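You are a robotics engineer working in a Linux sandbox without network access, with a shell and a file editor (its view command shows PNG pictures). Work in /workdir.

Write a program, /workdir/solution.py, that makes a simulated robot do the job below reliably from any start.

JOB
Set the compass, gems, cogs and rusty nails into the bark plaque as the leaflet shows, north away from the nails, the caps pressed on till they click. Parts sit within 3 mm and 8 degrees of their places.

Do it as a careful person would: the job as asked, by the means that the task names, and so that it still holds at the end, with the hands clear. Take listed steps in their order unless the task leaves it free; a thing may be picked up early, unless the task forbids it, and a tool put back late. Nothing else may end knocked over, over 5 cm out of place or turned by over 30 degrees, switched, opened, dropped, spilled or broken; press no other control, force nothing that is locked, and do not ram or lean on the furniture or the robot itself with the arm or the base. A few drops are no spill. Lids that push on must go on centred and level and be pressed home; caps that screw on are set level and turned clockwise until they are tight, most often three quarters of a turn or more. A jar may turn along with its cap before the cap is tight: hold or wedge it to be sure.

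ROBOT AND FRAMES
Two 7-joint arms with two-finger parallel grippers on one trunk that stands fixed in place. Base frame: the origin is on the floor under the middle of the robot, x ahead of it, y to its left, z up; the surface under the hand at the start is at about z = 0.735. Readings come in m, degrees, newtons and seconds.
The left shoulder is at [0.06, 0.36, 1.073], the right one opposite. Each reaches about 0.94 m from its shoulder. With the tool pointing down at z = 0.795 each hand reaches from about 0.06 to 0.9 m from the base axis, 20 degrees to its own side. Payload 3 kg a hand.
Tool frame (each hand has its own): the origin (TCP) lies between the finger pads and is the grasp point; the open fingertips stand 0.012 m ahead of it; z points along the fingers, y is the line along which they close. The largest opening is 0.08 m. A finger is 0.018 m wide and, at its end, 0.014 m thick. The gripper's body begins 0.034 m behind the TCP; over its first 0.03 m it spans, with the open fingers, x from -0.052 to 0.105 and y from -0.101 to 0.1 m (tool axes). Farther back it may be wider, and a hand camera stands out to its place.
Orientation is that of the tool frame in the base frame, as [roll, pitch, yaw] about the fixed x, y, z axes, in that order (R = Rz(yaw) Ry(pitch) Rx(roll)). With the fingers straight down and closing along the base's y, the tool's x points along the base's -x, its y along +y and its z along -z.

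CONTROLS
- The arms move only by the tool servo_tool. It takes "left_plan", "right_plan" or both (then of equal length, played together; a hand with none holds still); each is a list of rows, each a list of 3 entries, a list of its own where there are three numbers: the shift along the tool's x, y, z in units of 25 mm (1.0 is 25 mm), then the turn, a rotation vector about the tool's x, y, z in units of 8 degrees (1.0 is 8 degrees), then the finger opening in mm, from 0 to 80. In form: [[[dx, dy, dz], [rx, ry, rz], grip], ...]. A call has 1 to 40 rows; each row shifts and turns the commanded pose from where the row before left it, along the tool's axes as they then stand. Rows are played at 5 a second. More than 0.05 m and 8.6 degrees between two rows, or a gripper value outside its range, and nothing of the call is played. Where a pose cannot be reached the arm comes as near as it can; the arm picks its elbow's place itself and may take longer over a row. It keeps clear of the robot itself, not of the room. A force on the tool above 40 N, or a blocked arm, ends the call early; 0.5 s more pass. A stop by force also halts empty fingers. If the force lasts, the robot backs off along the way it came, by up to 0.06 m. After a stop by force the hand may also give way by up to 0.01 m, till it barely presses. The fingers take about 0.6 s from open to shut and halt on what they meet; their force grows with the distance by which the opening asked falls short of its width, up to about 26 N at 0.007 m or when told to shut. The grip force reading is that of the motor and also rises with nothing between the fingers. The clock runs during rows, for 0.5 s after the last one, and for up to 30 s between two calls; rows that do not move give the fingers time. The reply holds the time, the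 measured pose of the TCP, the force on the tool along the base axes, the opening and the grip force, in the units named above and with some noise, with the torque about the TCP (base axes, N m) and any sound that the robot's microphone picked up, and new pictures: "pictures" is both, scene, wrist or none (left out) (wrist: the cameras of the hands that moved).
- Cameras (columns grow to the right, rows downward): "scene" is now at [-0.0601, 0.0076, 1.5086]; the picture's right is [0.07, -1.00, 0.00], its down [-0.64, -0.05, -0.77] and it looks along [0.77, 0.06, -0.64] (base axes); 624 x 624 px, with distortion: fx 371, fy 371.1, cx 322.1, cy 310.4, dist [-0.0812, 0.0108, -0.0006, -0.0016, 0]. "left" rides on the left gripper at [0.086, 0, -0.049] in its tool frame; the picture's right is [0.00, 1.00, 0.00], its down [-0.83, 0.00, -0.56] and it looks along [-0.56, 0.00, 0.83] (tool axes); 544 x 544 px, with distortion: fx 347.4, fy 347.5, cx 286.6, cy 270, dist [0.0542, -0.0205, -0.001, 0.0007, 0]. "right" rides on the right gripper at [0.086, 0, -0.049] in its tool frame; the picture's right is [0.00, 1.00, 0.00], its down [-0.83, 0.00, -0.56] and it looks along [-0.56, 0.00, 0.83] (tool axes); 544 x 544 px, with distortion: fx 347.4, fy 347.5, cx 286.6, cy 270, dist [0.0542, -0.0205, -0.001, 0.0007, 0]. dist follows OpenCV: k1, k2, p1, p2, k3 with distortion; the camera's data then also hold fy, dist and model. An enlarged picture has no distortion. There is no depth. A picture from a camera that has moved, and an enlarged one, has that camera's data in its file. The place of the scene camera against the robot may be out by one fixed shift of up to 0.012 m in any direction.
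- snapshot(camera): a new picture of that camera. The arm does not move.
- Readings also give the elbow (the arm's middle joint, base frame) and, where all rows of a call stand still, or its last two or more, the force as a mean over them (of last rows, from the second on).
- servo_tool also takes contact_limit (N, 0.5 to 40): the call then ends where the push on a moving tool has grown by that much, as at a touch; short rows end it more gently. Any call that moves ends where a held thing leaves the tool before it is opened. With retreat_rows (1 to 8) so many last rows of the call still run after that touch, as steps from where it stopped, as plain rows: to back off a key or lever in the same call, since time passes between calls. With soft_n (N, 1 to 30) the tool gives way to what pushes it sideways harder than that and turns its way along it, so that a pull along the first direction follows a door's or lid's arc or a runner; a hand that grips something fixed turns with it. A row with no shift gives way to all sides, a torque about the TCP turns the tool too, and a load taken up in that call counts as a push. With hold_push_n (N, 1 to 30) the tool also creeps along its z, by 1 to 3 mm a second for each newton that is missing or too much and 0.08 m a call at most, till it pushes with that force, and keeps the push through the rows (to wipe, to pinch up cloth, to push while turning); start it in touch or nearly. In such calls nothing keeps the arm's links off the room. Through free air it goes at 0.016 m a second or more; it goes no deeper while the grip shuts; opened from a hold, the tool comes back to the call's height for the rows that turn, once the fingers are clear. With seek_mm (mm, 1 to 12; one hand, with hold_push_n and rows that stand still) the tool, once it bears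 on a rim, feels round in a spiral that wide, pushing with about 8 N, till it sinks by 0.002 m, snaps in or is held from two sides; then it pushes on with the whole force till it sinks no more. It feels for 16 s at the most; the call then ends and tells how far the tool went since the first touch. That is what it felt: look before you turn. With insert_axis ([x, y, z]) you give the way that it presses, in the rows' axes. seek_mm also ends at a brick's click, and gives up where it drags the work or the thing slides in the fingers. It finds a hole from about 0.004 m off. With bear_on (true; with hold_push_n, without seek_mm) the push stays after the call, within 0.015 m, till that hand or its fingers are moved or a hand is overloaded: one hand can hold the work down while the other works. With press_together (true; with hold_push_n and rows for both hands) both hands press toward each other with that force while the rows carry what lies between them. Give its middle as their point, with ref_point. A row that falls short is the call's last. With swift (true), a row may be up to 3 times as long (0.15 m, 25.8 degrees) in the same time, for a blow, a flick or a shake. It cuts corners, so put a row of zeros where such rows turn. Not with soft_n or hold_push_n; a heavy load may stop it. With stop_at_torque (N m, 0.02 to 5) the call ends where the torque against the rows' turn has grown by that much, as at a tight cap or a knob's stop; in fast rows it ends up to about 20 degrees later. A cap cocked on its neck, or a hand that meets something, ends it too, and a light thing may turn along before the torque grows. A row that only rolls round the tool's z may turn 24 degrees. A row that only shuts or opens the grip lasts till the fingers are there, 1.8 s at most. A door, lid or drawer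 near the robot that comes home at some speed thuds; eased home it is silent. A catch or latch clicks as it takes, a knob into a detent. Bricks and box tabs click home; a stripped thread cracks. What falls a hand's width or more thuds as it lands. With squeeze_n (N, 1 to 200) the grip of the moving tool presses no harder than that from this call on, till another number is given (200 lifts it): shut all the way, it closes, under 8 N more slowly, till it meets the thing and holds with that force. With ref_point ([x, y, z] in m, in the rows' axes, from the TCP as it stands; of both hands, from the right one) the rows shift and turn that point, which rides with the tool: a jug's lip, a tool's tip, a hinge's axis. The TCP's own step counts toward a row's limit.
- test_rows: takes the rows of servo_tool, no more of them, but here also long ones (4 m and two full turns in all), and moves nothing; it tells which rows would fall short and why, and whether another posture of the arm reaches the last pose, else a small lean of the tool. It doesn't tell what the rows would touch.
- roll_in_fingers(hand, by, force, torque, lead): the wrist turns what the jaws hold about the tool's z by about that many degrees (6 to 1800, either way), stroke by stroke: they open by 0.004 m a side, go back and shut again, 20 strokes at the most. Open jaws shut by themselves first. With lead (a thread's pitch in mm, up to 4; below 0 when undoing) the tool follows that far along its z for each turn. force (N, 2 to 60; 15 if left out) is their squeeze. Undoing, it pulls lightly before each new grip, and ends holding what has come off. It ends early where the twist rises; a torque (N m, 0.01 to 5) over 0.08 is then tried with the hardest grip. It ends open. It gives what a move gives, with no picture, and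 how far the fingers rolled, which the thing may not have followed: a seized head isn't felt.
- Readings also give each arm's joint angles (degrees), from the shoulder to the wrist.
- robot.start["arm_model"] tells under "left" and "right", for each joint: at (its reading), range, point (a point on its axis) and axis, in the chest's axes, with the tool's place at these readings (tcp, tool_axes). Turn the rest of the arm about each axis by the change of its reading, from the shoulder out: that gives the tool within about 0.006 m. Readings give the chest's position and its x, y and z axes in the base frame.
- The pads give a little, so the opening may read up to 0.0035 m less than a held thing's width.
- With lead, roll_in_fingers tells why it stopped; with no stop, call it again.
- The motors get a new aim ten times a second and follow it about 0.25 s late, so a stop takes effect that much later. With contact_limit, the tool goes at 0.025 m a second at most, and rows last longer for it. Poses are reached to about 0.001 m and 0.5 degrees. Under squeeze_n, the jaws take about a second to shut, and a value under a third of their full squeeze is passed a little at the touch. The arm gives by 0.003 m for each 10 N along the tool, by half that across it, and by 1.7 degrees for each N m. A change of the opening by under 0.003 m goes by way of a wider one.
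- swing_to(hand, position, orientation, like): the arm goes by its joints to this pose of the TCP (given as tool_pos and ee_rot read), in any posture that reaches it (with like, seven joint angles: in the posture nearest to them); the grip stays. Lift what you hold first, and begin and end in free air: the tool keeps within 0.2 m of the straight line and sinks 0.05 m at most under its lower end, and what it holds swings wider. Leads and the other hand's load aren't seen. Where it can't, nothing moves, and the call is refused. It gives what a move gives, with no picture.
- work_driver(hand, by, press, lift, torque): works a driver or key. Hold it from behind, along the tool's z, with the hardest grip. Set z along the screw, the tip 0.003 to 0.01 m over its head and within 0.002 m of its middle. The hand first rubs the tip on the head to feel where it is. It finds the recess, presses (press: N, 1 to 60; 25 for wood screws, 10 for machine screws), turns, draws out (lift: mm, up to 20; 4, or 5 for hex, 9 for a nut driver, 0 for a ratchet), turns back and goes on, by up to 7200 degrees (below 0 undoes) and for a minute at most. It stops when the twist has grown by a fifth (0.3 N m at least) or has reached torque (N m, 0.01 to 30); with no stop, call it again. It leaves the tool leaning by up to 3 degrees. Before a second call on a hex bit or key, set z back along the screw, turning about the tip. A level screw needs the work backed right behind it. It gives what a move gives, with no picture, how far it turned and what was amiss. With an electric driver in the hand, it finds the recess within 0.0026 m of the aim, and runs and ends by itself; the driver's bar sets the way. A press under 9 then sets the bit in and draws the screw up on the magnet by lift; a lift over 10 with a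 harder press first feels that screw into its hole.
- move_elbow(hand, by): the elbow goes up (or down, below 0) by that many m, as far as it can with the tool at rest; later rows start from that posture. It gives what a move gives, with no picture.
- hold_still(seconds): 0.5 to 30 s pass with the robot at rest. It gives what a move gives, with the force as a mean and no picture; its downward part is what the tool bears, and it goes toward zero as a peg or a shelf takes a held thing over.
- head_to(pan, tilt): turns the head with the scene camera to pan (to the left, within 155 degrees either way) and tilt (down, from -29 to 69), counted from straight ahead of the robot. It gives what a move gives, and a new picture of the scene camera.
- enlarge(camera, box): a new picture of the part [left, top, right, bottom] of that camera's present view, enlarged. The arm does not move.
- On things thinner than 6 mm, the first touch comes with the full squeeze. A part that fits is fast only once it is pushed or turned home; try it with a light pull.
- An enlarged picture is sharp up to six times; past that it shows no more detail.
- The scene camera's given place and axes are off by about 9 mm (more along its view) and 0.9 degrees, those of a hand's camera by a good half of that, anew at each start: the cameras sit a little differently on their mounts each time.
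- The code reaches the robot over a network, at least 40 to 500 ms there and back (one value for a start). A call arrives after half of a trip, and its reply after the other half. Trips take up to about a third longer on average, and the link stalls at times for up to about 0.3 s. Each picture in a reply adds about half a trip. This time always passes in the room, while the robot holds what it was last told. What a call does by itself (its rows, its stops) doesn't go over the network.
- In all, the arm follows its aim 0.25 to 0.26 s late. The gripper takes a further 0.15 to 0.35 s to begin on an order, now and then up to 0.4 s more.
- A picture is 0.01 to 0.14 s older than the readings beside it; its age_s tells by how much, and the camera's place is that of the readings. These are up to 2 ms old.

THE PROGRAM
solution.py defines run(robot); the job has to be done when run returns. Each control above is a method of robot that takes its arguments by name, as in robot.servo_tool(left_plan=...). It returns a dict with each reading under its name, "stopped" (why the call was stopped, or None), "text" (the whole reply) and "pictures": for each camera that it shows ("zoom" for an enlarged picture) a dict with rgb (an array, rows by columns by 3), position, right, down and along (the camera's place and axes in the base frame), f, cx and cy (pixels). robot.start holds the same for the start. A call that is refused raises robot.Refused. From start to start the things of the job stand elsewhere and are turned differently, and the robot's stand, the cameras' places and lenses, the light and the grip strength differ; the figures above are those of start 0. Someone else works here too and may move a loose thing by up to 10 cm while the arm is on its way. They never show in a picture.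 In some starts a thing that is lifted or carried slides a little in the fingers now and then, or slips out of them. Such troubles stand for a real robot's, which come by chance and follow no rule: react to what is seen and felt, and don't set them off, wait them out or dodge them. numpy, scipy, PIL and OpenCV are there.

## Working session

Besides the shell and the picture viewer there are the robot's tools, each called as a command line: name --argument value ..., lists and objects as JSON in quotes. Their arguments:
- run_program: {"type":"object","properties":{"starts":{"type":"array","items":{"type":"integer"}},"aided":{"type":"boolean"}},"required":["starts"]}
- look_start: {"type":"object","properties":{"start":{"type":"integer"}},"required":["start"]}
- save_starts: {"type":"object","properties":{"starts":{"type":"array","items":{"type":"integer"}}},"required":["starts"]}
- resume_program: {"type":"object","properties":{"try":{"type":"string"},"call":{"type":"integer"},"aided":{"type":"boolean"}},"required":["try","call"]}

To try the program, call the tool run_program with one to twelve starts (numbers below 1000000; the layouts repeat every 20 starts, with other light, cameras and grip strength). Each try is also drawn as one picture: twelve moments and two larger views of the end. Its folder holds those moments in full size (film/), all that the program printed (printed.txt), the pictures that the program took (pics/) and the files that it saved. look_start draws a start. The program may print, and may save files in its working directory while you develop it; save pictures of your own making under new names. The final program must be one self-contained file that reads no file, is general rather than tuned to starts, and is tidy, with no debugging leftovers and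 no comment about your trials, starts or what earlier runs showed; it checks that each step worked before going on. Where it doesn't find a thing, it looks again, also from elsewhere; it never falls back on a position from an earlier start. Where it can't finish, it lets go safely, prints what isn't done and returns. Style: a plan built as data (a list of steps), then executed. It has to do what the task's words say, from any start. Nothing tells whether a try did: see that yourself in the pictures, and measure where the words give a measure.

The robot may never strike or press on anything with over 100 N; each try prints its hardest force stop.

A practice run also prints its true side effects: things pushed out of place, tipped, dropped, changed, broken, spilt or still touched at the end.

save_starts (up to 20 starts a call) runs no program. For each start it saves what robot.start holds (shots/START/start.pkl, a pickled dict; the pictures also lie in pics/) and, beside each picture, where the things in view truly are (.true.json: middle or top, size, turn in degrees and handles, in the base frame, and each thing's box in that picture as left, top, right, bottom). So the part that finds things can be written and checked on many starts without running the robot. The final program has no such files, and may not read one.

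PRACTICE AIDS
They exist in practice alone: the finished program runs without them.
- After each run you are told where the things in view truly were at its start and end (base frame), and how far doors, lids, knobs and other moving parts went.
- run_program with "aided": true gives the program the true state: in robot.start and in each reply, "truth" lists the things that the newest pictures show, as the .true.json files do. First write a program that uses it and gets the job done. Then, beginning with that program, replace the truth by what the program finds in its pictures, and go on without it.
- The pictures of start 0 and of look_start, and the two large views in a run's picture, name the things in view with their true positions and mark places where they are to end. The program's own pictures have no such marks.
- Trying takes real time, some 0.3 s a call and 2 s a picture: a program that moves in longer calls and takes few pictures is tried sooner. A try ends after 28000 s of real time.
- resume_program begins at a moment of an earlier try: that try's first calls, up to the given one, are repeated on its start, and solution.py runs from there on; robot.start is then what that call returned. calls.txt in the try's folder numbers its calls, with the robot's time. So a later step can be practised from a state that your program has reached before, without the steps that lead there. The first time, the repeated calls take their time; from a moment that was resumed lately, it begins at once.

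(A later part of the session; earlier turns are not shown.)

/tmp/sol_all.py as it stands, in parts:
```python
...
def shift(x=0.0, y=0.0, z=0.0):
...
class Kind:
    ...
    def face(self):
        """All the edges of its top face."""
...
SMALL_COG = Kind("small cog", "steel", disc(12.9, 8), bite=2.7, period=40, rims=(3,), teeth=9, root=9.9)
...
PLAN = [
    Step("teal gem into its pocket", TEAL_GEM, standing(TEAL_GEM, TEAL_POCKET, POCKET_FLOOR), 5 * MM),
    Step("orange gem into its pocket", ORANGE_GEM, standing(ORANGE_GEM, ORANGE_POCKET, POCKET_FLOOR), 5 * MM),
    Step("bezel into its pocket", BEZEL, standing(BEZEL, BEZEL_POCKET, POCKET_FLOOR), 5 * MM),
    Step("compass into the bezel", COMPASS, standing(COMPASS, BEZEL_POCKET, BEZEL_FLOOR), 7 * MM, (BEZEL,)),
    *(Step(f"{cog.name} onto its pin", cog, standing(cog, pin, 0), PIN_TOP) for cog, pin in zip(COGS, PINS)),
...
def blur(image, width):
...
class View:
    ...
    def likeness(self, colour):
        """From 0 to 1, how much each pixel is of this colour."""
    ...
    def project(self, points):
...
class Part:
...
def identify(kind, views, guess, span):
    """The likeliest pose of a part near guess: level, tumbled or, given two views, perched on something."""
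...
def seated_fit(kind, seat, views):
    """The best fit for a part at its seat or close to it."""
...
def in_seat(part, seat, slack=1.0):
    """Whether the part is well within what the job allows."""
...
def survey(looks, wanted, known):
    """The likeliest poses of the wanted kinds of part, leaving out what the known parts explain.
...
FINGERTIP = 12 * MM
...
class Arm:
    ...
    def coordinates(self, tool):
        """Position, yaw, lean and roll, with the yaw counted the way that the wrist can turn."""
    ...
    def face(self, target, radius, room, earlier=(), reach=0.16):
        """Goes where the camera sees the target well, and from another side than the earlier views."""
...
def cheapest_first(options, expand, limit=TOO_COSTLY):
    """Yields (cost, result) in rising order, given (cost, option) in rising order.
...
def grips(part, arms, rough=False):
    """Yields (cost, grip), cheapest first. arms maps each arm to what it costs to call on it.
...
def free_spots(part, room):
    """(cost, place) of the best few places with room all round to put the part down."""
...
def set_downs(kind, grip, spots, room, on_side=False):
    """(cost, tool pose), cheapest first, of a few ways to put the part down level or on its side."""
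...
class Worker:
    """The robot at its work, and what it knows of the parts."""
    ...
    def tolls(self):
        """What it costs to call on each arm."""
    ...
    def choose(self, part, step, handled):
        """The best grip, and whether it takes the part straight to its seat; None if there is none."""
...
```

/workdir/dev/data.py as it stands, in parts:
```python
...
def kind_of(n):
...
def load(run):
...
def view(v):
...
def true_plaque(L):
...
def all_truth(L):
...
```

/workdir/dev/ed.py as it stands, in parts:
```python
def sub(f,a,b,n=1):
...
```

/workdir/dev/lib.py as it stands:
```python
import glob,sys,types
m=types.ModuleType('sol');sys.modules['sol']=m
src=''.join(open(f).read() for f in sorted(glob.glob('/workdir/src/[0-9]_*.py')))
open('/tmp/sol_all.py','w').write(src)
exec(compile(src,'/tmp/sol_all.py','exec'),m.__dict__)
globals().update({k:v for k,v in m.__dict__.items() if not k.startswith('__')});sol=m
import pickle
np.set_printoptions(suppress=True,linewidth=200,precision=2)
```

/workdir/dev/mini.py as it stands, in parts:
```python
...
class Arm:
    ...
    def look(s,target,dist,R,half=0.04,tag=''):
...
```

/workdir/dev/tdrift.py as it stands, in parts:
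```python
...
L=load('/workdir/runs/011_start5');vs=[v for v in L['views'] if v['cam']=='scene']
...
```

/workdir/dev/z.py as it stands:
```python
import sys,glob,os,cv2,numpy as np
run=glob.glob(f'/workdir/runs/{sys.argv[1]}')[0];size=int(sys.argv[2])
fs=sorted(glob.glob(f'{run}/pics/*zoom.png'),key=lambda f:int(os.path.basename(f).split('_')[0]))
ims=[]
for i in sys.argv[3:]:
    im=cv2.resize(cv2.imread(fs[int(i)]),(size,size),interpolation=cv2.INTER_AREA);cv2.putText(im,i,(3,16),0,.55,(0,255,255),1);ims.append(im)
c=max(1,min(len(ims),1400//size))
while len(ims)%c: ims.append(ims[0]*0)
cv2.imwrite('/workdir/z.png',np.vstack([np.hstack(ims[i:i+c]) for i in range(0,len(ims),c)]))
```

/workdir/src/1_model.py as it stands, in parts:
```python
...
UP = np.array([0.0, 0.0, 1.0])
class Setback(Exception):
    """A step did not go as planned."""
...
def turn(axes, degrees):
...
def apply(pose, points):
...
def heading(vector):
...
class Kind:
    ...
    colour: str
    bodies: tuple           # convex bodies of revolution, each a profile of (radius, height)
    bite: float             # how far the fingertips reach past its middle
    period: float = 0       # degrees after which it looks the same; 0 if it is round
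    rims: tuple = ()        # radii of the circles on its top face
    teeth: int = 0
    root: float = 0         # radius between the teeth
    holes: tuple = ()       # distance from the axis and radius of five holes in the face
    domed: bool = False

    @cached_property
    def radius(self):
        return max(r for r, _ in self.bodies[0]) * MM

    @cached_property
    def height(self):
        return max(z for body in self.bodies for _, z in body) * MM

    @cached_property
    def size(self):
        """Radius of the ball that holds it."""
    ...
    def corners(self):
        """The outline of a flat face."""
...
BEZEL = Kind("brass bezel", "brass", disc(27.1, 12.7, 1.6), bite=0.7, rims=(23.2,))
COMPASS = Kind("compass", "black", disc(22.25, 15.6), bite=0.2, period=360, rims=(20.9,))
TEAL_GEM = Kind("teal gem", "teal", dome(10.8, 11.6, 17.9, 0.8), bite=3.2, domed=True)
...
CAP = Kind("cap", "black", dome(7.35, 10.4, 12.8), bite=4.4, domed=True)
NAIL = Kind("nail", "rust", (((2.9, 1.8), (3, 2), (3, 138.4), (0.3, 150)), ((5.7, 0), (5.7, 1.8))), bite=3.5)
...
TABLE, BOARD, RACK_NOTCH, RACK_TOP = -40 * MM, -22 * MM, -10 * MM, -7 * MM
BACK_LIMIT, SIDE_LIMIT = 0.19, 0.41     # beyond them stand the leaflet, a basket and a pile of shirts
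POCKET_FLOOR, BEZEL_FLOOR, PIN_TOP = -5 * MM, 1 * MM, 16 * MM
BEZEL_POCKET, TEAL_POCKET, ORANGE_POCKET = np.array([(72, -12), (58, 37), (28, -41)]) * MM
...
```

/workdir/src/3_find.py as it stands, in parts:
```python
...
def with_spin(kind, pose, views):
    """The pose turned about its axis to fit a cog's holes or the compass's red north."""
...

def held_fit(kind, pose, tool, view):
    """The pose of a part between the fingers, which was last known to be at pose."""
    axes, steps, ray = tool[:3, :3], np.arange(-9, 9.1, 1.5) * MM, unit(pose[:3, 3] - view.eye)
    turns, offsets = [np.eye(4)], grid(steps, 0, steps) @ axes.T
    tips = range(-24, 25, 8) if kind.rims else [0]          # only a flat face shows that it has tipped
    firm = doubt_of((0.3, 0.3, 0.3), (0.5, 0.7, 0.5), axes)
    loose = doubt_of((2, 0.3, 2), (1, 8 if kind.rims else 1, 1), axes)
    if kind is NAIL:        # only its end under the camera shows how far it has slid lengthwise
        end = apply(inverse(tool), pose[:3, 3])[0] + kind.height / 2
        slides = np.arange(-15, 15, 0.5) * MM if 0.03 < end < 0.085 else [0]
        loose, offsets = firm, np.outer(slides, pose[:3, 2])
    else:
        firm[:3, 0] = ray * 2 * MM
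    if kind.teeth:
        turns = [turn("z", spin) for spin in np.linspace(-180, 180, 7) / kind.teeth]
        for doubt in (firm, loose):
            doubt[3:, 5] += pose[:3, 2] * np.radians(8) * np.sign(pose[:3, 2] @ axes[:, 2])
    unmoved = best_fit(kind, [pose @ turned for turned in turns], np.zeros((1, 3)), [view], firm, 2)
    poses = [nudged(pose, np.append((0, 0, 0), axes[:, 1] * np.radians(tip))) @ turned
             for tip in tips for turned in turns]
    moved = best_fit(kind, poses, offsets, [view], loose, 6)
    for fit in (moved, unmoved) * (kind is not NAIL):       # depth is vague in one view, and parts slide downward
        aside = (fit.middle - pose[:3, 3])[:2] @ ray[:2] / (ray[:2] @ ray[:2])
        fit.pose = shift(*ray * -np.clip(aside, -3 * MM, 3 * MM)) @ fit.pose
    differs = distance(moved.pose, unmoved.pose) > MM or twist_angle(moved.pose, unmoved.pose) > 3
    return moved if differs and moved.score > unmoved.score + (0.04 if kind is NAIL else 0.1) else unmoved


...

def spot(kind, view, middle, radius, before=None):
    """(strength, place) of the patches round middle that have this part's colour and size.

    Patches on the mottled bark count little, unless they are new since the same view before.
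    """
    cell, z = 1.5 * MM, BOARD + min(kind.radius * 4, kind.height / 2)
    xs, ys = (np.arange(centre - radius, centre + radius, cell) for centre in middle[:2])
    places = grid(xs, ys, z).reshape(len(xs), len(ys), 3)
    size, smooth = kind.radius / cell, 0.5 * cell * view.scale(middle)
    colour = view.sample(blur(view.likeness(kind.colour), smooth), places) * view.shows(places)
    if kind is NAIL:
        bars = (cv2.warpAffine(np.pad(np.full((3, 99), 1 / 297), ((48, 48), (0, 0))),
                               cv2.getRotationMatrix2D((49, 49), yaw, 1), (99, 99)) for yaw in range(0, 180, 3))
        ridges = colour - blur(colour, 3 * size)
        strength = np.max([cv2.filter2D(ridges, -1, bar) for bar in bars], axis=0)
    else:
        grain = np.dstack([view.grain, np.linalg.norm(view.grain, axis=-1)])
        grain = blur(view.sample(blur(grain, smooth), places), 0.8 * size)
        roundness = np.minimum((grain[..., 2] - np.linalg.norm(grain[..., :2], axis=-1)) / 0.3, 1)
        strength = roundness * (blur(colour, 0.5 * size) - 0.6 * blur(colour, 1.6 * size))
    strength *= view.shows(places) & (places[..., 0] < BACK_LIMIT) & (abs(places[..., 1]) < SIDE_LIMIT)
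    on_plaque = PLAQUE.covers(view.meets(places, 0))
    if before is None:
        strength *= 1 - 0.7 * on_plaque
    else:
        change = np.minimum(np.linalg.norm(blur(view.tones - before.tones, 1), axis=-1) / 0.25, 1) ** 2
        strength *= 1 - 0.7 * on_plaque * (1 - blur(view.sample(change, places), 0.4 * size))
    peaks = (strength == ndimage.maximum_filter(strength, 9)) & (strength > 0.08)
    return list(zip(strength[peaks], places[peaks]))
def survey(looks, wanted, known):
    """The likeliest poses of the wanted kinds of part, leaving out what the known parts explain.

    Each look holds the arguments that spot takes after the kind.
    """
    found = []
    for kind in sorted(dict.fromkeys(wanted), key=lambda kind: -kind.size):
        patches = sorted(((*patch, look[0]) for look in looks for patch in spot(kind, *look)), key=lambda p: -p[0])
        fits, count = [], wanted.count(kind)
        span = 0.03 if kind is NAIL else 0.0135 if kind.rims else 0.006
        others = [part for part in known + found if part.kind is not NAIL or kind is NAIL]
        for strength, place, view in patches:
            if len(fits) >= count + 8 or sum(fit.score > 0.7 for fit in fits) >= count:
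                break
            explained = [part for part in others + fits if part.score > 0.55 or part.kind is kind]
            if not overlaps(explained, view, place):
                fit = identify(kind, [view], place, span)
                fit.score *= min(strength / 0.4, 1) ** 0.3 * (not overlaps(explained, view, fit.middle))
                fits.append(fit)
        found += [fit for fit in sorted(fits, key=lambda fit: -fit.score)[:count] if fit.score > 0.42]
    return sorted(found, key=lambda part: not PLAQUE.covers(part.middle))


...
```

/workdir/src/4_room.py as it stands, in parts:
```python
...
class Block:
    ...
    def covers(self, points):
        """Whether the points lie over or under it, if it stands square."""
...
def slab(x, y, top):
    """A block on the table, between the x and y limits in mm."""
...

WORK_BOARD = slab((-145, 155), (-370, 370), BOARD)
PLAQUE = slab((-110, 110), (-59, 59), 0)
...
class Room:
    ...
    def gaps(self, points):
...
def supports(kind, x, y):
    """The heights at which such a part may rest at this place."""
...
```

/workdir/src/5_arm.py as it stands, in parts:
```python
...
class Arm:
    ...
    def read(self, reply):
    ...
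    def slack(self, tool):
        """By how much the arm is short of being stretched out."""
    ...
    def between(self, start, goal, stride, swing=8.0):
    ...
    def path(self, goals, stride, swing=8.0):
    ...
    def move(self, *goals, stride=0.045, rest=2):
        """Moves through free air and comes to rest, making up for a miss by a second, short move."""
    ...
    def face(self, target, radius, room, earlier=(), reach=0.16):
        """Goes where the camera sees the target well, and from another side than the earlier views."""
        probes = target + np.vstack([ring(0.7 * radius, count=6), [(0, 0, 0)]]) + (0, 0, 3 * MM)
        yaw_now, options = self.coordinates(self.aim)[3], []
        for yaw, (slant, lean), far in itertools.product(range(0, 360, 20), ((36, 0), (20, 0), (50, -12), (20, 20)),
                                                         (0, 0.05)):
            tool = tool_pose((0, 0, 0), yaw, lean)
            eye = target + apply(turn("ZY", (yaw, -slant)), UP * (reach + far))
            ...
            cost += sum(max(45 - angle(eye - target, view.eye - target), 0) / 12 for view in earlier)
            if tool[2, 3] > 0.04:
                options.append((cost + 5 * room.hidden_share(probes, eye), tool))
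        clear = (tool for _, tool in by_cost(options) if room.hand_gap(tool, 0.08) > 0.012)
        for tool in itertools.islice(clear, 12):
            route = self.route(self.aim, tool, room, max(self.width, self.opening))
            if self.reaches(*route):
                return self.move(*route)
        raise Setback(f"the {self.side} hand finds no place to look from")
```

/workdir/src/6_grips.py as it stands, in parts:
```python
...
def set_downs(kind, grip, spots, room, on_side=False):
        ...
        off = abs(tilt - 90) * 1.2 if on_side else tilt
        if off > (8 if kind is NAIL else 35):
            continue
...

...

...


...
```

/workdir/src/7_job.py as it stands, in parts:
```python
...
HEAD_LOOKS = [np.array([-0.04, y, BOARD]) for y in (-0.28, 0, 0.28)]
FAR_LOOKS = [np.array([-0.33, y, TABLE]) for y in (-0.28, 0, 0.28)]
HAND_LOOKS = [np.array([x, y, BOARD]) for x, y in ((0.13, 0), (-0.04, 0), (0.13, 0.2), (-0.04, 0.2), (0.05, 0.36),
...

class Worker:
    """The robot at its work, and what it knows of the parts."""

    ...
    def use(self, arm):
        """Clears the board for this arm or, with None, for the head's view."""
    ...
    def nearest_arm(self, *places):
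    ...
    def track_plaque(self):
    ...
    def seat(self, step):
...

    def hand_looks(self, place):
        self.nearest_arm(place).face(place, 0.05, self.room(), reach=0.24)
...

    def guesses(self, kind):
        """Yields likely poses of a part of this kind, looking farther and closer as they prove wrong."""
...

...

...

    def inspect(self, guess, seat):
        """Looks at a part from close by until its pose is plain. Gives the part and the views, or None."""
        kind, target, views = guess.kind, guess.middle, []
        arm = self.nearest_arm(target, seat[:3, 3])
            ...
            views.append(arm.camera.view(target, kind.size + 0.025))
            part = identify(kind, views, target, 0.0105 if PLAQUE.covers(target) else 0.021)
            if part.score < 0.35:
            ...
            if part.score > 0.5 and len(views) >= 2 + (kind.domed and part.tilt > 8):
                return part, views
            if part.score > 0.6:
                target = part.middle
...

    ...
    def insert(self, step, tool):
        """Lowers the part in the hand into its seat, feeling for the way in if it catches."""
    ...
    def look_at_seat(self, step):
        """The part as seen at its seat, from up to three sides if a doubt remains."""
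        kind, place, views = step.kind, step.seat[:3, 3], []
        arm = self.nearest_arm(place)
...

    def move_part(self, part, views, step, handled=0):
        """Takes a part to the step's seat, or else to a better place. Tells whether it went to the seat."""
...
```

```bash
cd /workdir/dev; grep -n 'finds no place' ../runs/026_start46/trace.txt | head -6; n=$(grep -n 'finds no place' ../runs/026_start46/trace.txt | head -1 | cut -d: -f1); sed -n "$((n-20)),$((n+1))p" ../runs/026_start46/trace.txt | cut -c1-260
```

```text
317:! attempt the left hand finds no place to look from
358:! attempt the left hand finds no place to look from
413:! attempt the left hand finds no place to look from
452:! attempt the left hand finds no place to look from
645:! attempt the left hand finds no place to look from
665:! attempt the left hand finds no place to look from
   . 535.5 l se 7 {'contact_limit': 4} [0.6179, 0.013, 0.7986] [-179.7, -0.2, 18.0] w 0.0141 F [0.1, -0.4, 1.3] q [-1, 49, 37, 99, -41, 46, -106] stopped in row 6 (left hand): the force on the tool changed by as much as was asked; the commanded pose now lies o
< insert [  -4.   -12.4   23.6 -162.     0.2   -0.3] [0.1s z88]
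   . 537.5 l se 8 {'contact_limit': 16} [0.6181, 0.0125, 0.7973] [-179.8, -0.2, 18.0] w 0.0141 F [0.2, 0.7, 0.0] q [-1, 50, 37, 99, -41, 46, -106] heard: snap stopped in row 6 (left hand): the force on the tool changed by as much as was asked; the commanded po
   . 538.6 l se 2 {} [0.6181, 0.0125, 0.7973] [-179.8, -0.2, 18.0] w 0.0141 F [-0.6, -0.1, 0.4] q [-1, 50, 37, 99, -41, 46, -106]
   . 540.6 l se 3 {} [0.6185, 0.0129, 0.7974] [-179.8, -0.2, 18.0] w 0.0205 F [0.5, 0.1, 0.4] q [-1, 50, 37, 99, -41, 46, -106]
   . 542.6 l se 6 {'contact_limit': 8} [0.6192, 0.0132, 0.8141] [-179.8, -0.2, 18.0] w 0.0205 F [0.7, 0.0, -0.4] q [-2, 48, 38, 100, -40, 47, -107]
   . 544.2 l se 4 {} [0.6186, 0.0131, 0.8482] [-179.8, -0.4, 17.9] w 0.0205 F [0.1, 0.5, 0.1] q [-4, 44, 40, 100, -37, 49, -108]
> attempt ======== cap onto the pin of the small cog #0 t=544.2 call=312
   . test_rows left hand would fall short: row 5, 6, 7 (row 5: joint 4 at its end (1 is at the shoulder); short by 0.072 m and 0.0 degrees; no clear posture reaches the last pose from here; it does with the tool turned by [-14.0, 6.0, 0.0] degrees about the ba
   . test_rows left hand would fall short: row 5, 6, 7 (row 5: joint 4 at its end (1 is at the shoulder); short by 0.073 m and 3.0 degrees; no clear posture reaches the last pose from here; it does with the tool turned by [-10.0, 11.0, 0.0] degrees about the b
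   . test_rows left hand would fall short: row 5, 6, 7 (row 5: joint 4 at its end (1 is at the shoulder); short by 0.077 m and 6.0 degrees; no clear posture reaches the last pose from here)
   . test_rows left hand would fall short: row 5, 6, 7 (row 5: joint 4 at its end (1 is at the shoulder); short by 0.079 m and 8.0 degrees; no clear posture reaches the last pose from here)
   . test_rows left hand would fall short: row 5, 6, 7 (row 5: joint 4 at its end (1 is at the shoulder); short by 0.079 m and 11.0 degrees; no clear posture reaches the last pose from here)
   . test_rows left hand would fall short: row 5, 6, 7 (row 5: joint 4 at its end (1 is at the shoulder); short by 0.081 m and 14.0 degrees; no clear posture reaches the last pose from here)
   . test_rows left hand would fall short: row 5, 6, 7 (row 5: joint 4 at its end (1 is at the shoulder); short by 0.081 m and 17.0 degrees; no clear posture reaches the last pose from here)
   . test_rows left hand would fall short: row 5, 6, 7 (row 5: joint 4 at its end (1 is at the shoulder); short by 0.028 m and 0.0 degrees; no clear posture reaches the last pose from here)
   . test_rows left hand would fall short: row 5, 6 (row 5: joint 4 at its end (1 is at the shoulder); short by 0.093 m and 4.0 degrees; no clear posture reaches the last pose from here)
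   . test_rows left hand would fall short: row 5, 6 (row 5: joint 4 at its end (1 is at the shoulder); short by 0.082 m and 6.0 degrees; no clear posture reaches the last pose from here)
   . test_rows left hand would fall short: row 5, 6, 7 (row 5: joint 4 at its end (1 is at the shoulder); short by 0.081 m and 20.0 degrees; no clear posture reaches the last pose from here)
   . test_rows left hand would fall short: row 5, 6 (row 5: joint 4 at its end (1 is at the shoulder); short by 0.07 m and 7.0 degrees; no clear posture reaches the last pose from here)
! attempt the left hand finds no place to look from
> let_go 
```

```bash
cd /workdir/dev; python3 z.py 026_start46 460 2 35 38 53 55 44
```

```text
(no output)
```

View /workdir/z.png

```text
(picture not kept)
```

```bash
cd /workdir; sed -n 1,125p src/2_vision.py
```

```text
# -------------------------------------------------------------------------------------- vision

BOARD_COLOUR = np.array([158, 140, 95])
COLOURS = {     # ranges of brightness, redness and blueness
    "brass": ((3.6, 5.6), (0.10, 0.28), (-1.20, -0.72)),
    "copper": ((3.4, 5.4), (0.47, 0.70), (-0.58, -0.42)),
    "steel": ((4.2, 5.6), (-0.03, 0.03), (-0.18, 0.00)),
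    "black": ((2.0, 4.0), (-0.04, 0.04), (-0.15, 0.05)),
    "glare on black": ((2.0, 5.6), (-0.04, 0.04), (-0.15, 0.05)),
    "teal": ((3.4, 5.4), (-2.00, -0.35), (-0.30, 0.20)),
    "orange": ((3.8, 5.2), (0.38, 0.66), (-1.10, -0.66)),
    "rust": ((3.4, 4.2), (0.29, 0.38), (-0.60, -0.42)),
}


def blur(image, width):
    return cv2.GaussianBlur(image, (0, 0), width)


class View:
    """An undistorted picture and the pose of the camera that took it."""

    def __init__(self, picture, pose, gain=1.0):
        self.rgb = np.float32(blur(np.float32(picture["rgb"]), 0.9) * gain)
        self.pose, self.likenesses = pose, {}
        self.focus, self.middle = picture["f"], np.array([picture["cx"], picture["cy"]])

    @property
    def eye(self):
        return self.pose[:3, 3]

    @cached_property
    def tones(self):
        """Brightness, redness and blueness, each on a log scale."""
        red, green, blue = np.moveaxis(np.log(self.rgb + 12), -1, 0)
        return np.dstack([(red + green + blue) / 3, red - green, blue - green])

    @cached_property
    def grain(self):
        """How clearly an edge runs through each pixel, as a vector at twice the angle of its normal."""
        across, down = (cv2.Sobel(self.tones, -1, *order, scale=1 / 8) for order in ((1, 0), (0, 1)))
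        xx, yy, xy = ((a * b).sum(-1) for a, b in ((across, across), (down, down), (across, down)))
        return np.dstack([xx - yy, 2 * xy]) / (xx + yy + 0.025 ** 2)[..., None]

    def likeness(self, colour):
        """From 0 to 1, how much each pixel is of this colour."""
        if colour not in self.likenesses:
            low, high = np.float32(COLOURS[colour]).T
            excess = (self.tones - np.clip(self.tones, low, high)) / np.float32((0.2, 0.05, 0.07))
            self.likenesses[colour] = np.exp(-np.minimum((excess ** 2).sum(-1), 20))
        return self.likenesses[colour]

    def project(self, points):
        local = (points - self.eye) @ self.pose[:3, :3]
        return local[..., :2] / np.maximum(local[..., 2:], MM) * self.focus + self.middle

    def meets(self, points, z):
        """Where the rays through these points are at height z."""
        return self.eye + (points - self.eye) * (z - self.eye[2]) / (points[..., 2:] - self.eye[2])

    def scale(self, point):
        """Pixels per metre at this point."""
        return self.focus / max((point - self.eye) @ self.pose[:3, 2], 0.03)

    def shows(self, points):
        pixels = self.project(points)
        return ((pixels > 1) & (pixels < np.array(self.rgb.shape[1::-1]) - 2)).all(-1)

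    def sample(self, image, points):
        """The image's values at a two-dimensional array of points."""
        return cv2.remap(image, np.float32(self.project(points)), None, cv2.INTER_LINEAR,
                         borderMode=cv2.BORDER_REPLICATE)

    def from_above(self, image, xs, ys, z):
        return self.sample(image, grid(xs, ys, z).reshape(len(xs), len(ys), 3))

    def edge_grain(self, edges):
        """The grain that these edges would give."""
        x, y = unit(self.project(edges[:, :3] + edges[:, 3:] * MM) - self.project(edges[:, :3])).T
        return np.float32(np.column_stack([y * y - x * x, -2 * x * y]))

    def find_edges(self, edges, reach, light=None):
        """Normals of the edges, the way along them to the picture's edge, and its weight.

        With the image light, only edges count that are light on their left.
        """
        normals = unit(np.cross(edges[:, 3:], self.eye - edges[:, :3]))
        step = reach / 8
        across = edges[:, None, :3] + normals[:, None] * np.arange(-10, 11)[:, None] * step
        values = self.sample(self.tones if light is None else light, across)
        drop = values[:, :-2] - values[:, 2:]
        contrast = np.linalg.norm(drop, axis=-1) if light is None else np.maximum(drop, 0)
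        inner = contrast[:, 1:-1]
        peaks = (inner >= contrast[:, :-2]) & (inner >= contrast[:, 2:])
        best = (np.sqrt(inner) * peaks * np.exp(-(np.arange(-8, 9) / 9) ** 2)).argmax(1)
        rows = np.arange(len(edges))
        before, peak, after = (contrast[rows, best + k] for k in range(3))
        fine = np.clip((after - before) / (2 * (2 * peak - before - after) + 1e-6), -0.5, 0.5)
        weights = peaks[rows, best] * self.shows(edges[:, :3]) * peak ** 2 / (peak ** 2 + 0.05 ** 2)
        return normals, (best - 8 + fine) * step, weights


def solve(jacobian, offsets, weights, leeway, drift, tolerance):
    """The robust least-squares step for values that have drifted from a guess with this leeway."""
    step, trust = np.zeros(len(leeway)), weights
    for _ in range(4):
        weighted = jacobian.T * trust / (2 * tolerance) ** 2
        step = np.linalg.solve(weighted @ jacobian + np.diag(leeway ** -2.0),
                               weighted @ offsets - drift / leeway ** 2)
        trust = weights / (1 + ((offsets - jacobian @ step) / tolerance) ** 2)
    return step


def twist_rows(points, normals, origin):
    """How far each point moves along its normal under a twist about origin."""
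    return np.hstack([normals, np.cross(points - origin, normals)])


# Bare wood in the bark, as circles of (radius, x, y, z), and half the width of a groove.
BARE_SPOTS = [(27.8 * MM, *BEZEL_POCKET, -2.9 * MM), (11.7 * MM, *TEAL_POCKET, -2.9 * MM),
              (11.7 * MM, *ORANGE_POCKET, -2.9 * MM)] + [(8.7 * MM, *pin, -0.7 * MM) for pin in PINS]
BARE_GROOVE = 3.8 * MM
```

```bash
cd /workdir/dev; grep -v '^   \.' ../runs/026_start49/trace.txt | grep -A12 -m1 'small cog onto' | cut -c1-170; grep -v '^   \.' ../runs/012_start9/trace.txt | grep -A16 -m1 'small cog onto' | cut -c1-170; grep -c 'fall short' ../runs/026_start49/trace.txt; cat tplan.py
```

```text
> attempt ======== small cog onto its pin #0 t=332.9 call=219
  id small cog [-149.3  -63.1  -27. ] T90 yaw90 s0.72 | err [-0.3 -1.1  1. ] T90 yaw-90.0 [1.8s z60]
  id small cog [-149.4  -62.   -27.9] T90 yaw89 s0.76 | err [-0.4 -0.   0.1] T90 yaw-90.0 [4.5s z61]
< choose NONE [3.1s z61]
> shove 
! shove there is no way to take hold of the small cog
! attempt there is no way to take hold of the small cog
> let_go 
> attempt ======== cap onto the pin of the large cog #0 t=359.4 call=230
  id cap [ 61.9 314.  -15.6] T0 yaw-0 s0.84 | err [-0.1 -0.  -0.6] T0 yaw14.0 [0.1s z62]
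  id cap [ 61.7 314.  -15.3] T0 yaw0 s0.81 | err [-0.3 -0.  -0.3] T0 yaw14.0 [0.5s z63]
< choose left [ 61.7 314.   -7.7 -54.    0.    0. ] style (0.0, 0.0, 0.0) open 23 direct=True [0.2s z63]
< held_fit cap [ 60.3 314.2  28.7] T0 yaw-0 s0.68 | err [ 0.3  0.2 -0.3] T1 yaw14.0 moved [-0.  -0.  -0.3] 0.2deg [0.1s z65]
> attempt ======== small cog onto its pin #0 t=349.6 call=243
  id small cog [-150.3  -62.   -26.7] T90 yaw90 s0.82 | err [-1.3 -0.   1.3] T90 yaw-89.0 [1.7s z70]
  id small cog [-149.4  -61.8  -28. ] T89 yaw89 s0.76 | err [-0.4  0.2 -0. ] T90 yaw-89.0 [2.7s z71]
< choose right [-160.2  -61.9  -25.6  180.6   44.4   -0. ] style (-45.0, 0.0, -6.0) open 34 direct=False [1.5s z71]
< held_fit small cog [-148.1  -61.7   16.5] T90 yaw91 s0.65 | err [-0.1 -0.7 -0.5] T90 yaw-90.0 moved [-0.2 -0.  -0.2] 0.3deg [0.1s z73]
> put_down 
> attempt ======== small cog onto its pin #1 t=390.6 call=265
  id small cog [-70.6  -0.6   4.1] T0 yaw15 s0.81 | err [ 0.4 -0.6  0.1] T0 yaw-144.0 [0.1s z74]
< choose right [-70.6  -0.6  13.4  69.3   0.    0. ] style (0.0, 0.0, 0.0) open 34 direct=True [0.1s z74]
< held_fit small cog [-70.   -1.2  49.4] T0 yaw15 s0.84 | err [-0.  -0.2  0.4] T0 yaw-145.0 moved [-0.  -0.  -0.1] 0.4deg [0.1s z76]
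< plaque_drift [ 0.7 -0. ] -0.21 [0.0s z77]
! attempt the right arm stopped in row 6 (right hand): the held thing left the tool; the commanded pose is now the measured one
> let_go 
< survey 
      nail [ 89.7 203.7 -19. ] T0 yaw-90 s0.83 | err [ 13.7   3.7 -12. ] T0 yaw-90.0
      nail [-19.7 200.3  -7. ] T0 yaw-90 s0.82 | err [0.3 0.3 0. ] T0 yaw-90.0
      nail [ 28.3 200.2  -7. ] T0 yaw-90 s0.81 | err [ 0.3  0.2 -0. ] T0 yaw-90.0
0
from data import *
import time
class Fake:
    Refused=KeyError
    def __init__(s,n): s.start=pickle.load(open(f'/workdir/shots/{n}/start.pkl','rb'))
    def test_rows(s,**k): return {'text':''}
P=part_views()
sel=sys.argv[1:]
for r in RUNS:
    n=r.split('start')[1]
    if sel and n not in sel: continue
    L=load(r);tp=true_plaque(L);w=Worker(Fake(n));t0=time.time()
    for a in w.arms: a.camera.plaque=shift(*tp);a.park=lambda room:None
    vs=[(view(v),v['middle'],.25) for v in L['views'] if v['tag']=='survey']
    w.fixtures.append(find_leaflet(vs[1][0]));w.loose=survey(vs,w.wanted(),[])
    T=[(kind_of(t['name']),np.array(t['centre'])-tp) for t in all_truth(L)]
    bad=[(p.kind.name,round(p.score,2),round(e*1000)) for p in w.loose for e in [min(np.linalg.norm(c-p.middle) for k,c in T if k is p.kind)] if e>.005 or p.score<.6]
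    print('==',n,'survey %.0fs'%(time.time()-t0),len(w.loose),bad)
    for p in P:
        if p['run']==n and p['t']['tilt']:
            b=identify(p['kind'],[view(v) for v in p['vs']],p['c'],.006)
            if (n,p['t']['tilt'])==('6',89): b.pose=shift(.1625,.094,-.0325)@turn('x',90)
            w.loose=[b]+[q for q in w.loose if not (q.kind is b.kind and distance(q.pose,b.pose)<.035)]
    w.arm=w.arms[0];o=[]
    for st in PLAN:
        part=next((p for p in w.loose if p.kind is st.kind),None);t0=time.time()
        if not part: continue
        if c:=w.covering(part): o.append('COVER '+c.kind.name+str(bool(w.choose(c,None,0))));c.pose=shift(-.1,-.2,-.019)@turn('x',90)
        c=w.choose(part,st,0)
        o.append(f"{st.kind.name[:3]}{'(T%d)'%part.tilt if part.tilt>8 else ''} "+(f"{c[0].arm.side[0]}{'' if c[1] else '*'} %d,%d"%tuple(c[0].arm.coordinates(c[0].tool)[3:5].round())+(' s%g,%g,%g'%c[0].style if any(c[0].style[1:]) or part.tilt>8 else '') if c else 'NONE')+(' %.0fs'%(time.time()-t0) if time.time()-t0>2 else ''))
        w.loose.remove(part);w.seated[st]=Part(st.kind,st.seat,1)
    print(' | '.join(o))
```

```bash
cd /workdir/dev; cat > t49.py <<'E'
from data import *
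import time
class Fake:
    Refused=KeyError
    def __init__(s,n): s.start=pickle.load(open(f'/workdir/shots/{n}/start.pkl','rb'))
    def test_rows(s,**k): return {'text':''}
r='/workdir/runs/026_start49';L=load(r);tp=true_plaque(L)
V={v['i']:v for v in L['views']}
w=Worker(Fake(9))
for a in w.arms: a.camera.plaque=shift(*tp);a.park=lambda room:None
w.arm=w.arms[0]
p=identify(SMALL_COG,[view(V[60]),view(V[61])],np.array([-.149,-.062,-.028]),.006);print(p.pose,p.score,tp)
w.loose=[p]
c=w.choose(p,PLAN[6],0);print(c and (c[0].style,c[0].arm.coordinates(c[0].tool),c[1]))
room=w.room([p]);n=0
for cost,g in cheapest_first(grips(p,w.tolls()),partial(fitting,p.kind,room)):
    print(round(cost,1),g.arm.side,g.style,g.arm.coordinates(g.tool)[3:],len(set_downs(p.kind,g,free_spots(p,room),room)));n+=1
    if n>14:break
E
python3 t49.py; grep -v '^   \.' ../runs/026_start49/trace.txt | sed -n 1,15p | cut -c1-120; python3 z.py 026_start49 460 60 61 3
```

```text
[[ 0.    0.01  1.   -0.15]
 [ 0.17 -0.99  0.01 -0.06]
 [ 0.99  0.17 -0.   -0.03]
 [ 0.    0.    0.    1.  ]] 0.7585362000229191 [ 0.67 -0.07  0.78]
None
7.5 right (np.float64(-90.0), 0, 6) [ 0.44  0.19 -0.  ] 0
7.9 right (np.float64(-90.0), 1.2, 6) [ 0.44  0.19 -0.  ] 0
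7.9 right (np.float64(90.0), 0, -6) [180.44  -0.19   0.  ] 0
8.0 right (np.float64(-97.5), 0, 6) [ 0.44 -7.31  0.  ] 0
8.3 right (np.float64(-97.5), 1.2, 6) [ 0.44 -7.31  0.  ] 0
8.3 right (np.float64(90.0), 1.2, -6) [180.44  -0.19   0.  ] 0
8.5 right (np.float64(97.5), 0, -6) [180.44   7.31  -0.  ] 0
8.5 left (np.float64(-90.0), 0, 6) [ 0.44  0.19 -0.  ] 0
8.7 right (np.float64(-105.0), 1.2, 6) [  0.44 -14.81   0.  ] 0
8.8 right (np.float64(97.5), 1.2, -6) [180.44   7.31  -0.  ] 0
8.9 left (np.float64(90.0), 0, -6) [-179.56   -0.19    0.  ] 0
8.9 left (np.float64(-90.0), 1.2, 6) [ 0.44  0.19 -0.  ] 0
9.1 left (np.float64(-97.5), 0, 6) [ 0.44 -7.31  0.  ] 0
9.2 right (np.float64(105.0), 1.2, -6) [180.44  14.81  -0.  ] 0
9.3 left (np.float64(90.0), 1.2, -6) [-179.56   -0.19    0.  ] 0
< survey 
      nail [ 75.8 200.1  -7. ] T1 yaw-89 s0.85 | err [-0.2  0.1  0. ] T0 yaw-90.0
      nail [-20.2 200.   -7. ] T0 yaw-89 s0.84 | err [-0.2  0.   0. ] T0 yaw-90.0
      nail [ 24.7 199.2  -4. ] T1 yaw-89 s0.83 | err [-3.3 -0.8  3. ] T0 yaw-90.0
      brass bezel [  74.9 -196.8  -15.8] T1 yaw-0 s0.86 | err [-0.1  0.2  0.2] T0 yaw-21.0
      compass [-101.3 -291.5  -14.3] T1 yaw-148 s0.74 | err [ 0.7 -0.5 -0.3] T0 yaw-149.0
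      large cog [  29.9 -276.3  -18.1] T1 yaw-149 s0.79 | err [ 0.9 -0.3 -0.1] T0 yaw-149.0
      medium cog [ -20.  -352.6  -18.1] T1 yaw78 s0.80 | err [ 1.  -0.6 -0.1] T0 yaw78.0
      teal gem [ -43.3 -304.7  -13.1] T0 yaw-0 s0.87 | err [ 0.7 -0.7 -0.1] T0 yaw73.0
      orange gem [-116.8 -144.5  -13.1] T0 yaw0 s0.92 | err [ 0.2 -0.5 -0.1] T0 yaw-112.0
      small cog [-150.6  -61.9  -26.6] T90 yaw-90 s0.72 | err [-1.6  0.1  1.4] T90 yaw-90.0
      cap [ 61.5 314.4 -15.6] T0 yaw0 s0.85 | err [-0.5  0.4 -0.6] T0 yaw14.0
      cap [-102.7  335.1  -15.6] T0 yaw0 s0.83 | err [-0.7  0.1 -0.6] T0 yaw-153.0
      cap [-60.7 -84.2 -15.7] T0 yaw-0 s0.83 | err [ 0.3 -0.2 -0.7] T0 yaw-69.0 [8.4s z13]
> attempt ======== teal gem into its pocket #0 t=53.6 call=30
```

View /workdir/z.png

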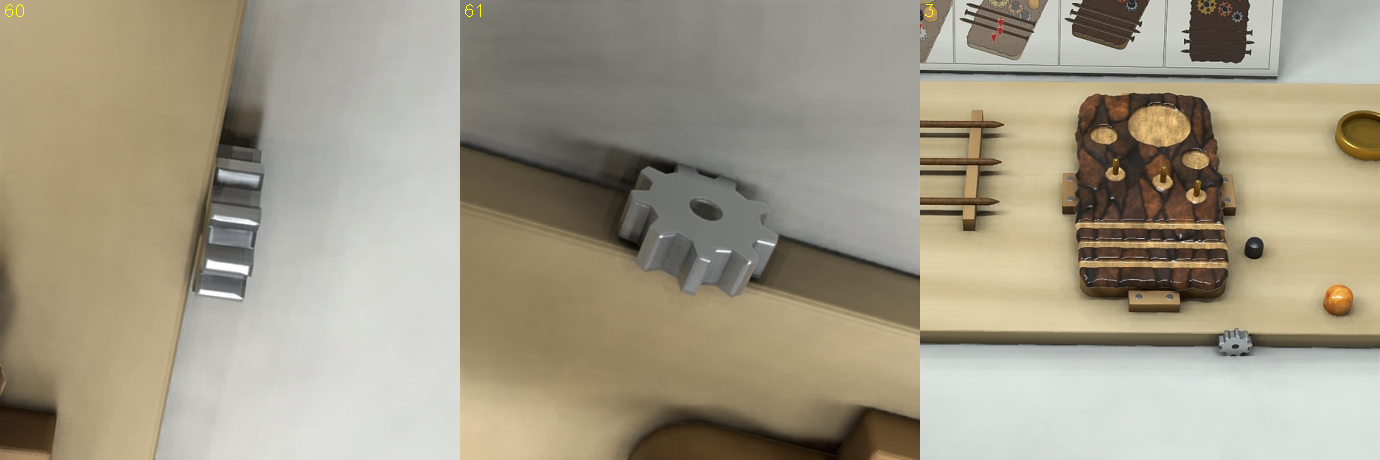

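```bash
cd /workdir/dev; cat > /tmp/e.py <<'E'
from ed import *
sub('src/1_model.py','''    domed: bool = False
''','''    domed: bool = False
    flank: str = ""         # the colour of its side, if that differs
''')
sub('src/1_model.py','period=360, rims=(20.9,))','period=360, rims=(20.9,), flank="steel")')
sub('src/1_model.py','''BACK_LIMIT, SIDE_LIMIT = 0.19, 0.41     # beyond them stand the leaflet, a basket and a pile of shirts
''','')
sub('src/4_room.py','''WORK_BOARD = slab''','''WORK_AREA = slab((-400, 190), (-410, 410), TABLE)       # between the robot, the leaflet, a basket and some shirts
WORK_BOARD = slab''')
sub('src/3_find.py','''(places[..., 0] < BACK_LIMIT) & (abs(places[..., 1]) < SIDE_LIMIT)''','WORK_AREA.covers(places)')
sub('src/3_find.py','''def spot(kind, view, middle, radius, before=None):
    """(strength, place) of the patches round middle that have this part's colour and size.''','''def spot(kind, colour, view, middle, radius, before=None):
    """(strength, place) of the patches round middle that have this colour and this part's size.''')
sub('src/3_find.py','''blur(view.likeness(kind.colour), smooth), places)''','''blur(view.likeness(colour), smooth), places)''')
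sub('src/3_find.py','that spot takes after the kind.','that spot takes after the colour.')
sub('src/3_find.py','''        patches = sorted(((*patch, look[0]) for look in looks for patch in spot(kind, *look)), key=lambda p: -p[0])
''','''        patches = [(*patch, look[0]) for look in looks for colour in (kind.colour, kind.flank) if colour
                   for patch in spot(kind, colour, *look)]
''')
sub('src/3_find.py','''in patches:
''','''in sorted(patches, key=lambda patch: -patch[0]):
''')
sub('src/3_find.py','''def held_fit(''','''def top_outward(part, views, room):
    """A cog on its rim has tipped off an edge, so its top is the face that has room in front of it."""
    kind = part.kind
    in_front, behind = room.gaps(apply(part.pose, np.outer((1, -1), UP * kind.height)))
    if kind.teeth and part.tilt > 70 and behind > in_front:
        return replace(part, pose=with_spin(kind, part.pose @ turn("ZX", (2 * heading(kind.corners[2]), 180)), views))
    return part


def held_fit(''')
sub('src/6_grips.py','if off > (8 if kind is NAIL else 35):','if off > (8 if kind is NAIL else 35 if kind.domed else 50):')
# face tells instead of raising
sub('src/5_arm.py','''        """Goes where the camera sees the target well, and from another side than the earlier views."""''',
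'''        """Goes where the camera sees the target well, from another side than before. Tells whether it could."""''')
sub('src/5_arm.py','''            if tool[2, 3] > 0.04:
''','''            if tool[2, 3] > 0.04 and self.slack(tool) > 0:
''')
sub('src/5_arm.py','''        for tool in itertools.islice(clear, 12):
''','''        for tool in itertools.chain(itertools.islice(clear, 6), itertools.islice(clear, 0, 50, 5)):
''')
sub('src/5_arm.py','''                return self.move(*route)
        raise Setback(f"the {self.side} hand finds no place to look from")''','''                self.move(*route)
                return True
        return False''')
between('src/7_job.py','FAR_LOOKS =','class Worker','''FAR_LOOKS = [np.array([-0.3, y, TABLE]) for y in (-0.28, 0, 0.28)]
HAND_LOOKS = [np.array([x, y, supports(CAP, x, y)[0]]) for x, y in (
    (0, 0), (-0.16, 0), (0.17, 0), (0.17, 0.15), (0.17, 0.31), (0.04, 0.385), (-0.16, 0.3), (-0.04, 0.17),
    (0.17, -0.15), (0.17, -0.31), (0.04, -0.385), (-0.16, -0.3), (-0.04, -0.17))]


''')
E
cat ed.py; python3 - <<'E'
import sys; sys.path.insert(0,'/workdir/dev'); exec(open('/tmp/e.py').read())
E
sed -n 1,22p ../src/7_job.py
```

```text
def sub(f,a,b,n=1):
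    f='/workdir/'+f;s=open(f).read(); assert s.count(a)>=1,(f,a); assert n==0 or s.count(a)==1,('many',f,a); open(f,'w').write(s.replace(a,b))
def between(f,a,b,new):
    f='/workdir/'+f;s=open(f).read(); i=s.index(a); j=s.index(b,i) if b else len(s); open(f,'w').write(s[:i]+new+s[j:])


# ------------------------------------------------------------------------------------- the job

ATTEMPTS = 12
HOVER = 0.045               # how far short of a part the hand stops for a last look
HEAD_LOOKS = [np.array([-0.04, y, BOARD]) for y in (-0.28, 0, 0.28)]
FAR_LOOKS = [np.array([-0.3, y, TABLE]) for y in (-0.28, 0, 0.28)]
HAND_LOOKS = [np.array([x, y, supports(CAP, x, y)[0]]) for x, y in (
    (0, 0), (-0.16, 0), (0.17, 0), (0.17, 0.15), (0.17, 0.31), (0.04, 0.385), (-0.16, 0.3), (-0.04, 0.17),
    (0.17, -0.15), (0.17, -0.31), (0.04, -0.385), (-0.16, -0.3), (-0.04, -0.17))]


class Worker:
    """The robot at its work, and what it knows of the parts."""

    def __init__(self, robot):
        self.robot = robot
        self.arms = [Arm(robot, "right"), Arm(robot, "left")]
        self.head = Camera(robot, "scene", np.eye(4))
        self.arm = None                 # the one that is over the board
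        self.held = None                # the kind of part in its fingers, and the grip
```

```bash
cd /workdir/dev; cat > /tmp/e.py <<'E'
from ed import *
between('src/7_job.py','    def hand_looks(','    def guesses(','''    def close_view(self, target, radius, room, earlier=(), size=0.015):
        """A view of all within radius of a target of this size, by the hand at work if it can; else None."""
        for arm in sorted(self.arms, key=self.tolls().get):
            arm.opening = 0.08
            if self.use(arm).face(target, size, room, earlier, 0.16 + 0.04 * (radius // 0.06)):
                return arm.camera.view(target, radius)
        return None

    def hand_looks(self, place):
        self.nearest_arm(place)
        if not (view := self.close_view(place, 0.15, self.room())):
            return []
        _, fingers_row = view.project(apply(self.arm.at, (0.012, 0, FINGERTIP)))
        view.rgb = view.rgb[:int(fingers_row)]
        return [(view, place, 0.16)]

''')
between('src/7_job.py','        kind, target, views = guess.kind','            part = identify(','''        kind, target, room, views = guess.kind, guess.middle, self.room([guess]), []
        self.nearest_arm(target, seat[:3, 3])
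        while len(views) < 4 and (view := self.close_view(target, kind.size + 0.025, room, views, kind.radius)):
            views.append(view)
''')
sub('src/7_job.py','''                return part, views
            if part.score > 0.6''','''                return top_outward(part, views, room), views
            if part.score > 0.6''')
between('src/7_job.py','        kind, place, views = step.kind','    def move_part(','''        kind, place, room, views = step.kind, step.seat[:3, 3], self.room([self.seated.get(step)]), []
        part = Part(kind, self.seat(step))
        self.nearest_arm(place)
        while len(views) < 3 and (view := self.close_view(place, kind.size + 0.012, room, views, kind.radius)):
            views.append(view)
            part = seated_fit(kind, self.seat(step), views)
            if not in_seat(part, self.seat(step)):
                self.track_plaque()
            if part.score > 0.4 and in_seat(part, self.seat(step)):
                break
        return part

''')
E
python3 - <<'E'
import sys; sys.path.insert(0,'/workdir/dev'); exec(open('/tmp/e.py').read())
E
sed -i 's/^w.loose=\[p\]/p=top_outward(p,[view(V[60]),view(V[61])],w.room());print(p.pose,agreement(p.kind,p.pose,[view(V[60]),view(V[61])]));w.loose=[p]/' t49.py; python3 t49.py
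cat > tsv.py <<'E'
from data import *
import time
def one(r):
    try: L=load(r)
    except Exception as e: return
    tp=true_plaque(L)
    if tp is None: return
    vs=[v for v in L['views'] if v['cam']=='scene' and 'get_ready' in v.get('by',[]) and 'find_plaque' not in v['by']][:3]
    if len(vs)<3: return
    t0=time.time()
    parts=survey([(view(v),p,.25) for v,p in zip(vs,HEAD_LOOKS)],[s.kind for s in PLAN],[])
    T=[(kind_of(t['name']),np.array(t['centre'])-tp) for t in all_truth(L)]
    bad=[(p.kind.name,round(float(p.score),2),round(e*1000)) for p in parts for e in [min([np.linalg.norm(c-p.middle) for k,c in T if k is p.kind]+[1])] if e>.007 or p.score<.55]
    want=[s.kind.name for s in PLAN]
    for p in parts: want.remove(p.kind.name)
    print(r.split('/')[-1],'%.0fs'%(time.time()-t0),'MISSING',want,bad,flush=True)
if __name__=='__main__':
    from multiprocessing import Pool
    cv2.setNumThreads(1)
    Pool(2).map(one,sorted(r for a in sys.argv[1:] for r in glob.glob('/workdir/runs/'+a)),1)
E
OMP_NUM_THREADS=1 OPENBLAS_NUM_THREADS=1 python3 tsv.py '021_*' '024_*' '026_*'
```

```text
[[ 0.    0.01  1.   -0.15]
 [ 0.17 -0.99  0.01 -0.06]
 [ 0.99  0.17 -0.   -0.03]
 [ 0.    0.    0.    1.  ]] 0.7585362000229191 [ 0.67 -0.07  0.78]
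[[ 0.01 -0.01 -1.   -0.15]
 [-0.25  0.97 -0.01 -0.06]
 [ 0.97  0.25  0.   -0.03]
 [ 0.    0.    0.    1.  ]] 0.752473702552169
((np.float64(-45.0), 1.2, -6), array([ -0.16,  -0.06,  -0.02, 180.44,  44.81,  -0.  ]), False)
7.1 right (np.float64(52.5), 1.2, 6) [  0.44 -37.31   0.  ] 4
7.4 right (np.float64(-45.0), 1.2, -6) [180.44  44.81  -0.  ] 4
7.4 right (np.float64(82.5), 0, 6) [ 0.44 -7.31  0.  ] 4
7.5 right (np.float64(60.0), 1.2, 6) [  0.44 -29.81   0.  ] 4
7.5 right (np.float64(90.0), 0, 6) [0.44 0.19 0.  ] 4
7.5 right (np.float64(75.0), 1.2, 6) [  0.44 -14.81   0.  ] 4
7.5 right (np.float64(67.5), 1.2, 6) [  0.44 -22.31   0.  ] 4
7.5 right (np.float64(-52.5), 1.2, -6) [180.44  37.31  -0.  ] 4
7.7 right (np.float64(82.5), 1.2, 6) [ 0.44 -7.31  0.  ] 4
7.9 right (np.float64(90.0), 1.2, 6) [0.44 0.19 0.  ] 4
7.9 right (np.float64(-82.5), 0, -6) [180.44   7.31  -0.  ] 0
7.9 right (np.float64(-60.0), 1.2, -6) [180.44  29.81  -0.  ] 4
7.9 right (np.float64(-90.0), 0, -6) [180.44  -0.19   0.  ] 0
8.0 right (np.float64(-67.5), 1.2, -6) [180.44  22.31  -0.  ] 4
8.0 right (np.float64(-75.0), 1.2, -6) [180.44  14.81  -0.  ] 4
021_start28 9s MISSING [] []
021_start23 13s MISSING [] []
021_start30 18s MISSING [] []
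021_start31 15s MISSING [] []
021_start37 8s MISSING [] []
021_start32 12s MISSING [] []
024_start20 11s MISSING [] []
024_start24 9s MISSING [] [('cap', 0.69, 29)]
024_start34 7s MISSING [] []
024_start33 9s MISSING [] []
024_start38 8s MISSING [] []
026_start33 7s MISSING [] []
024_start39 16s MISSING [] []
026_start44 9s MISSING [] [('cap', 0.66, 29)]
026_start41 12s MISSING [] []
026_start47 15s MISSING [] []
026_start49 12s MISSING [] []
026_start46 33s MISSING [] [('compass', 0.6, 375), ('cap', 0.43, 81)]
```

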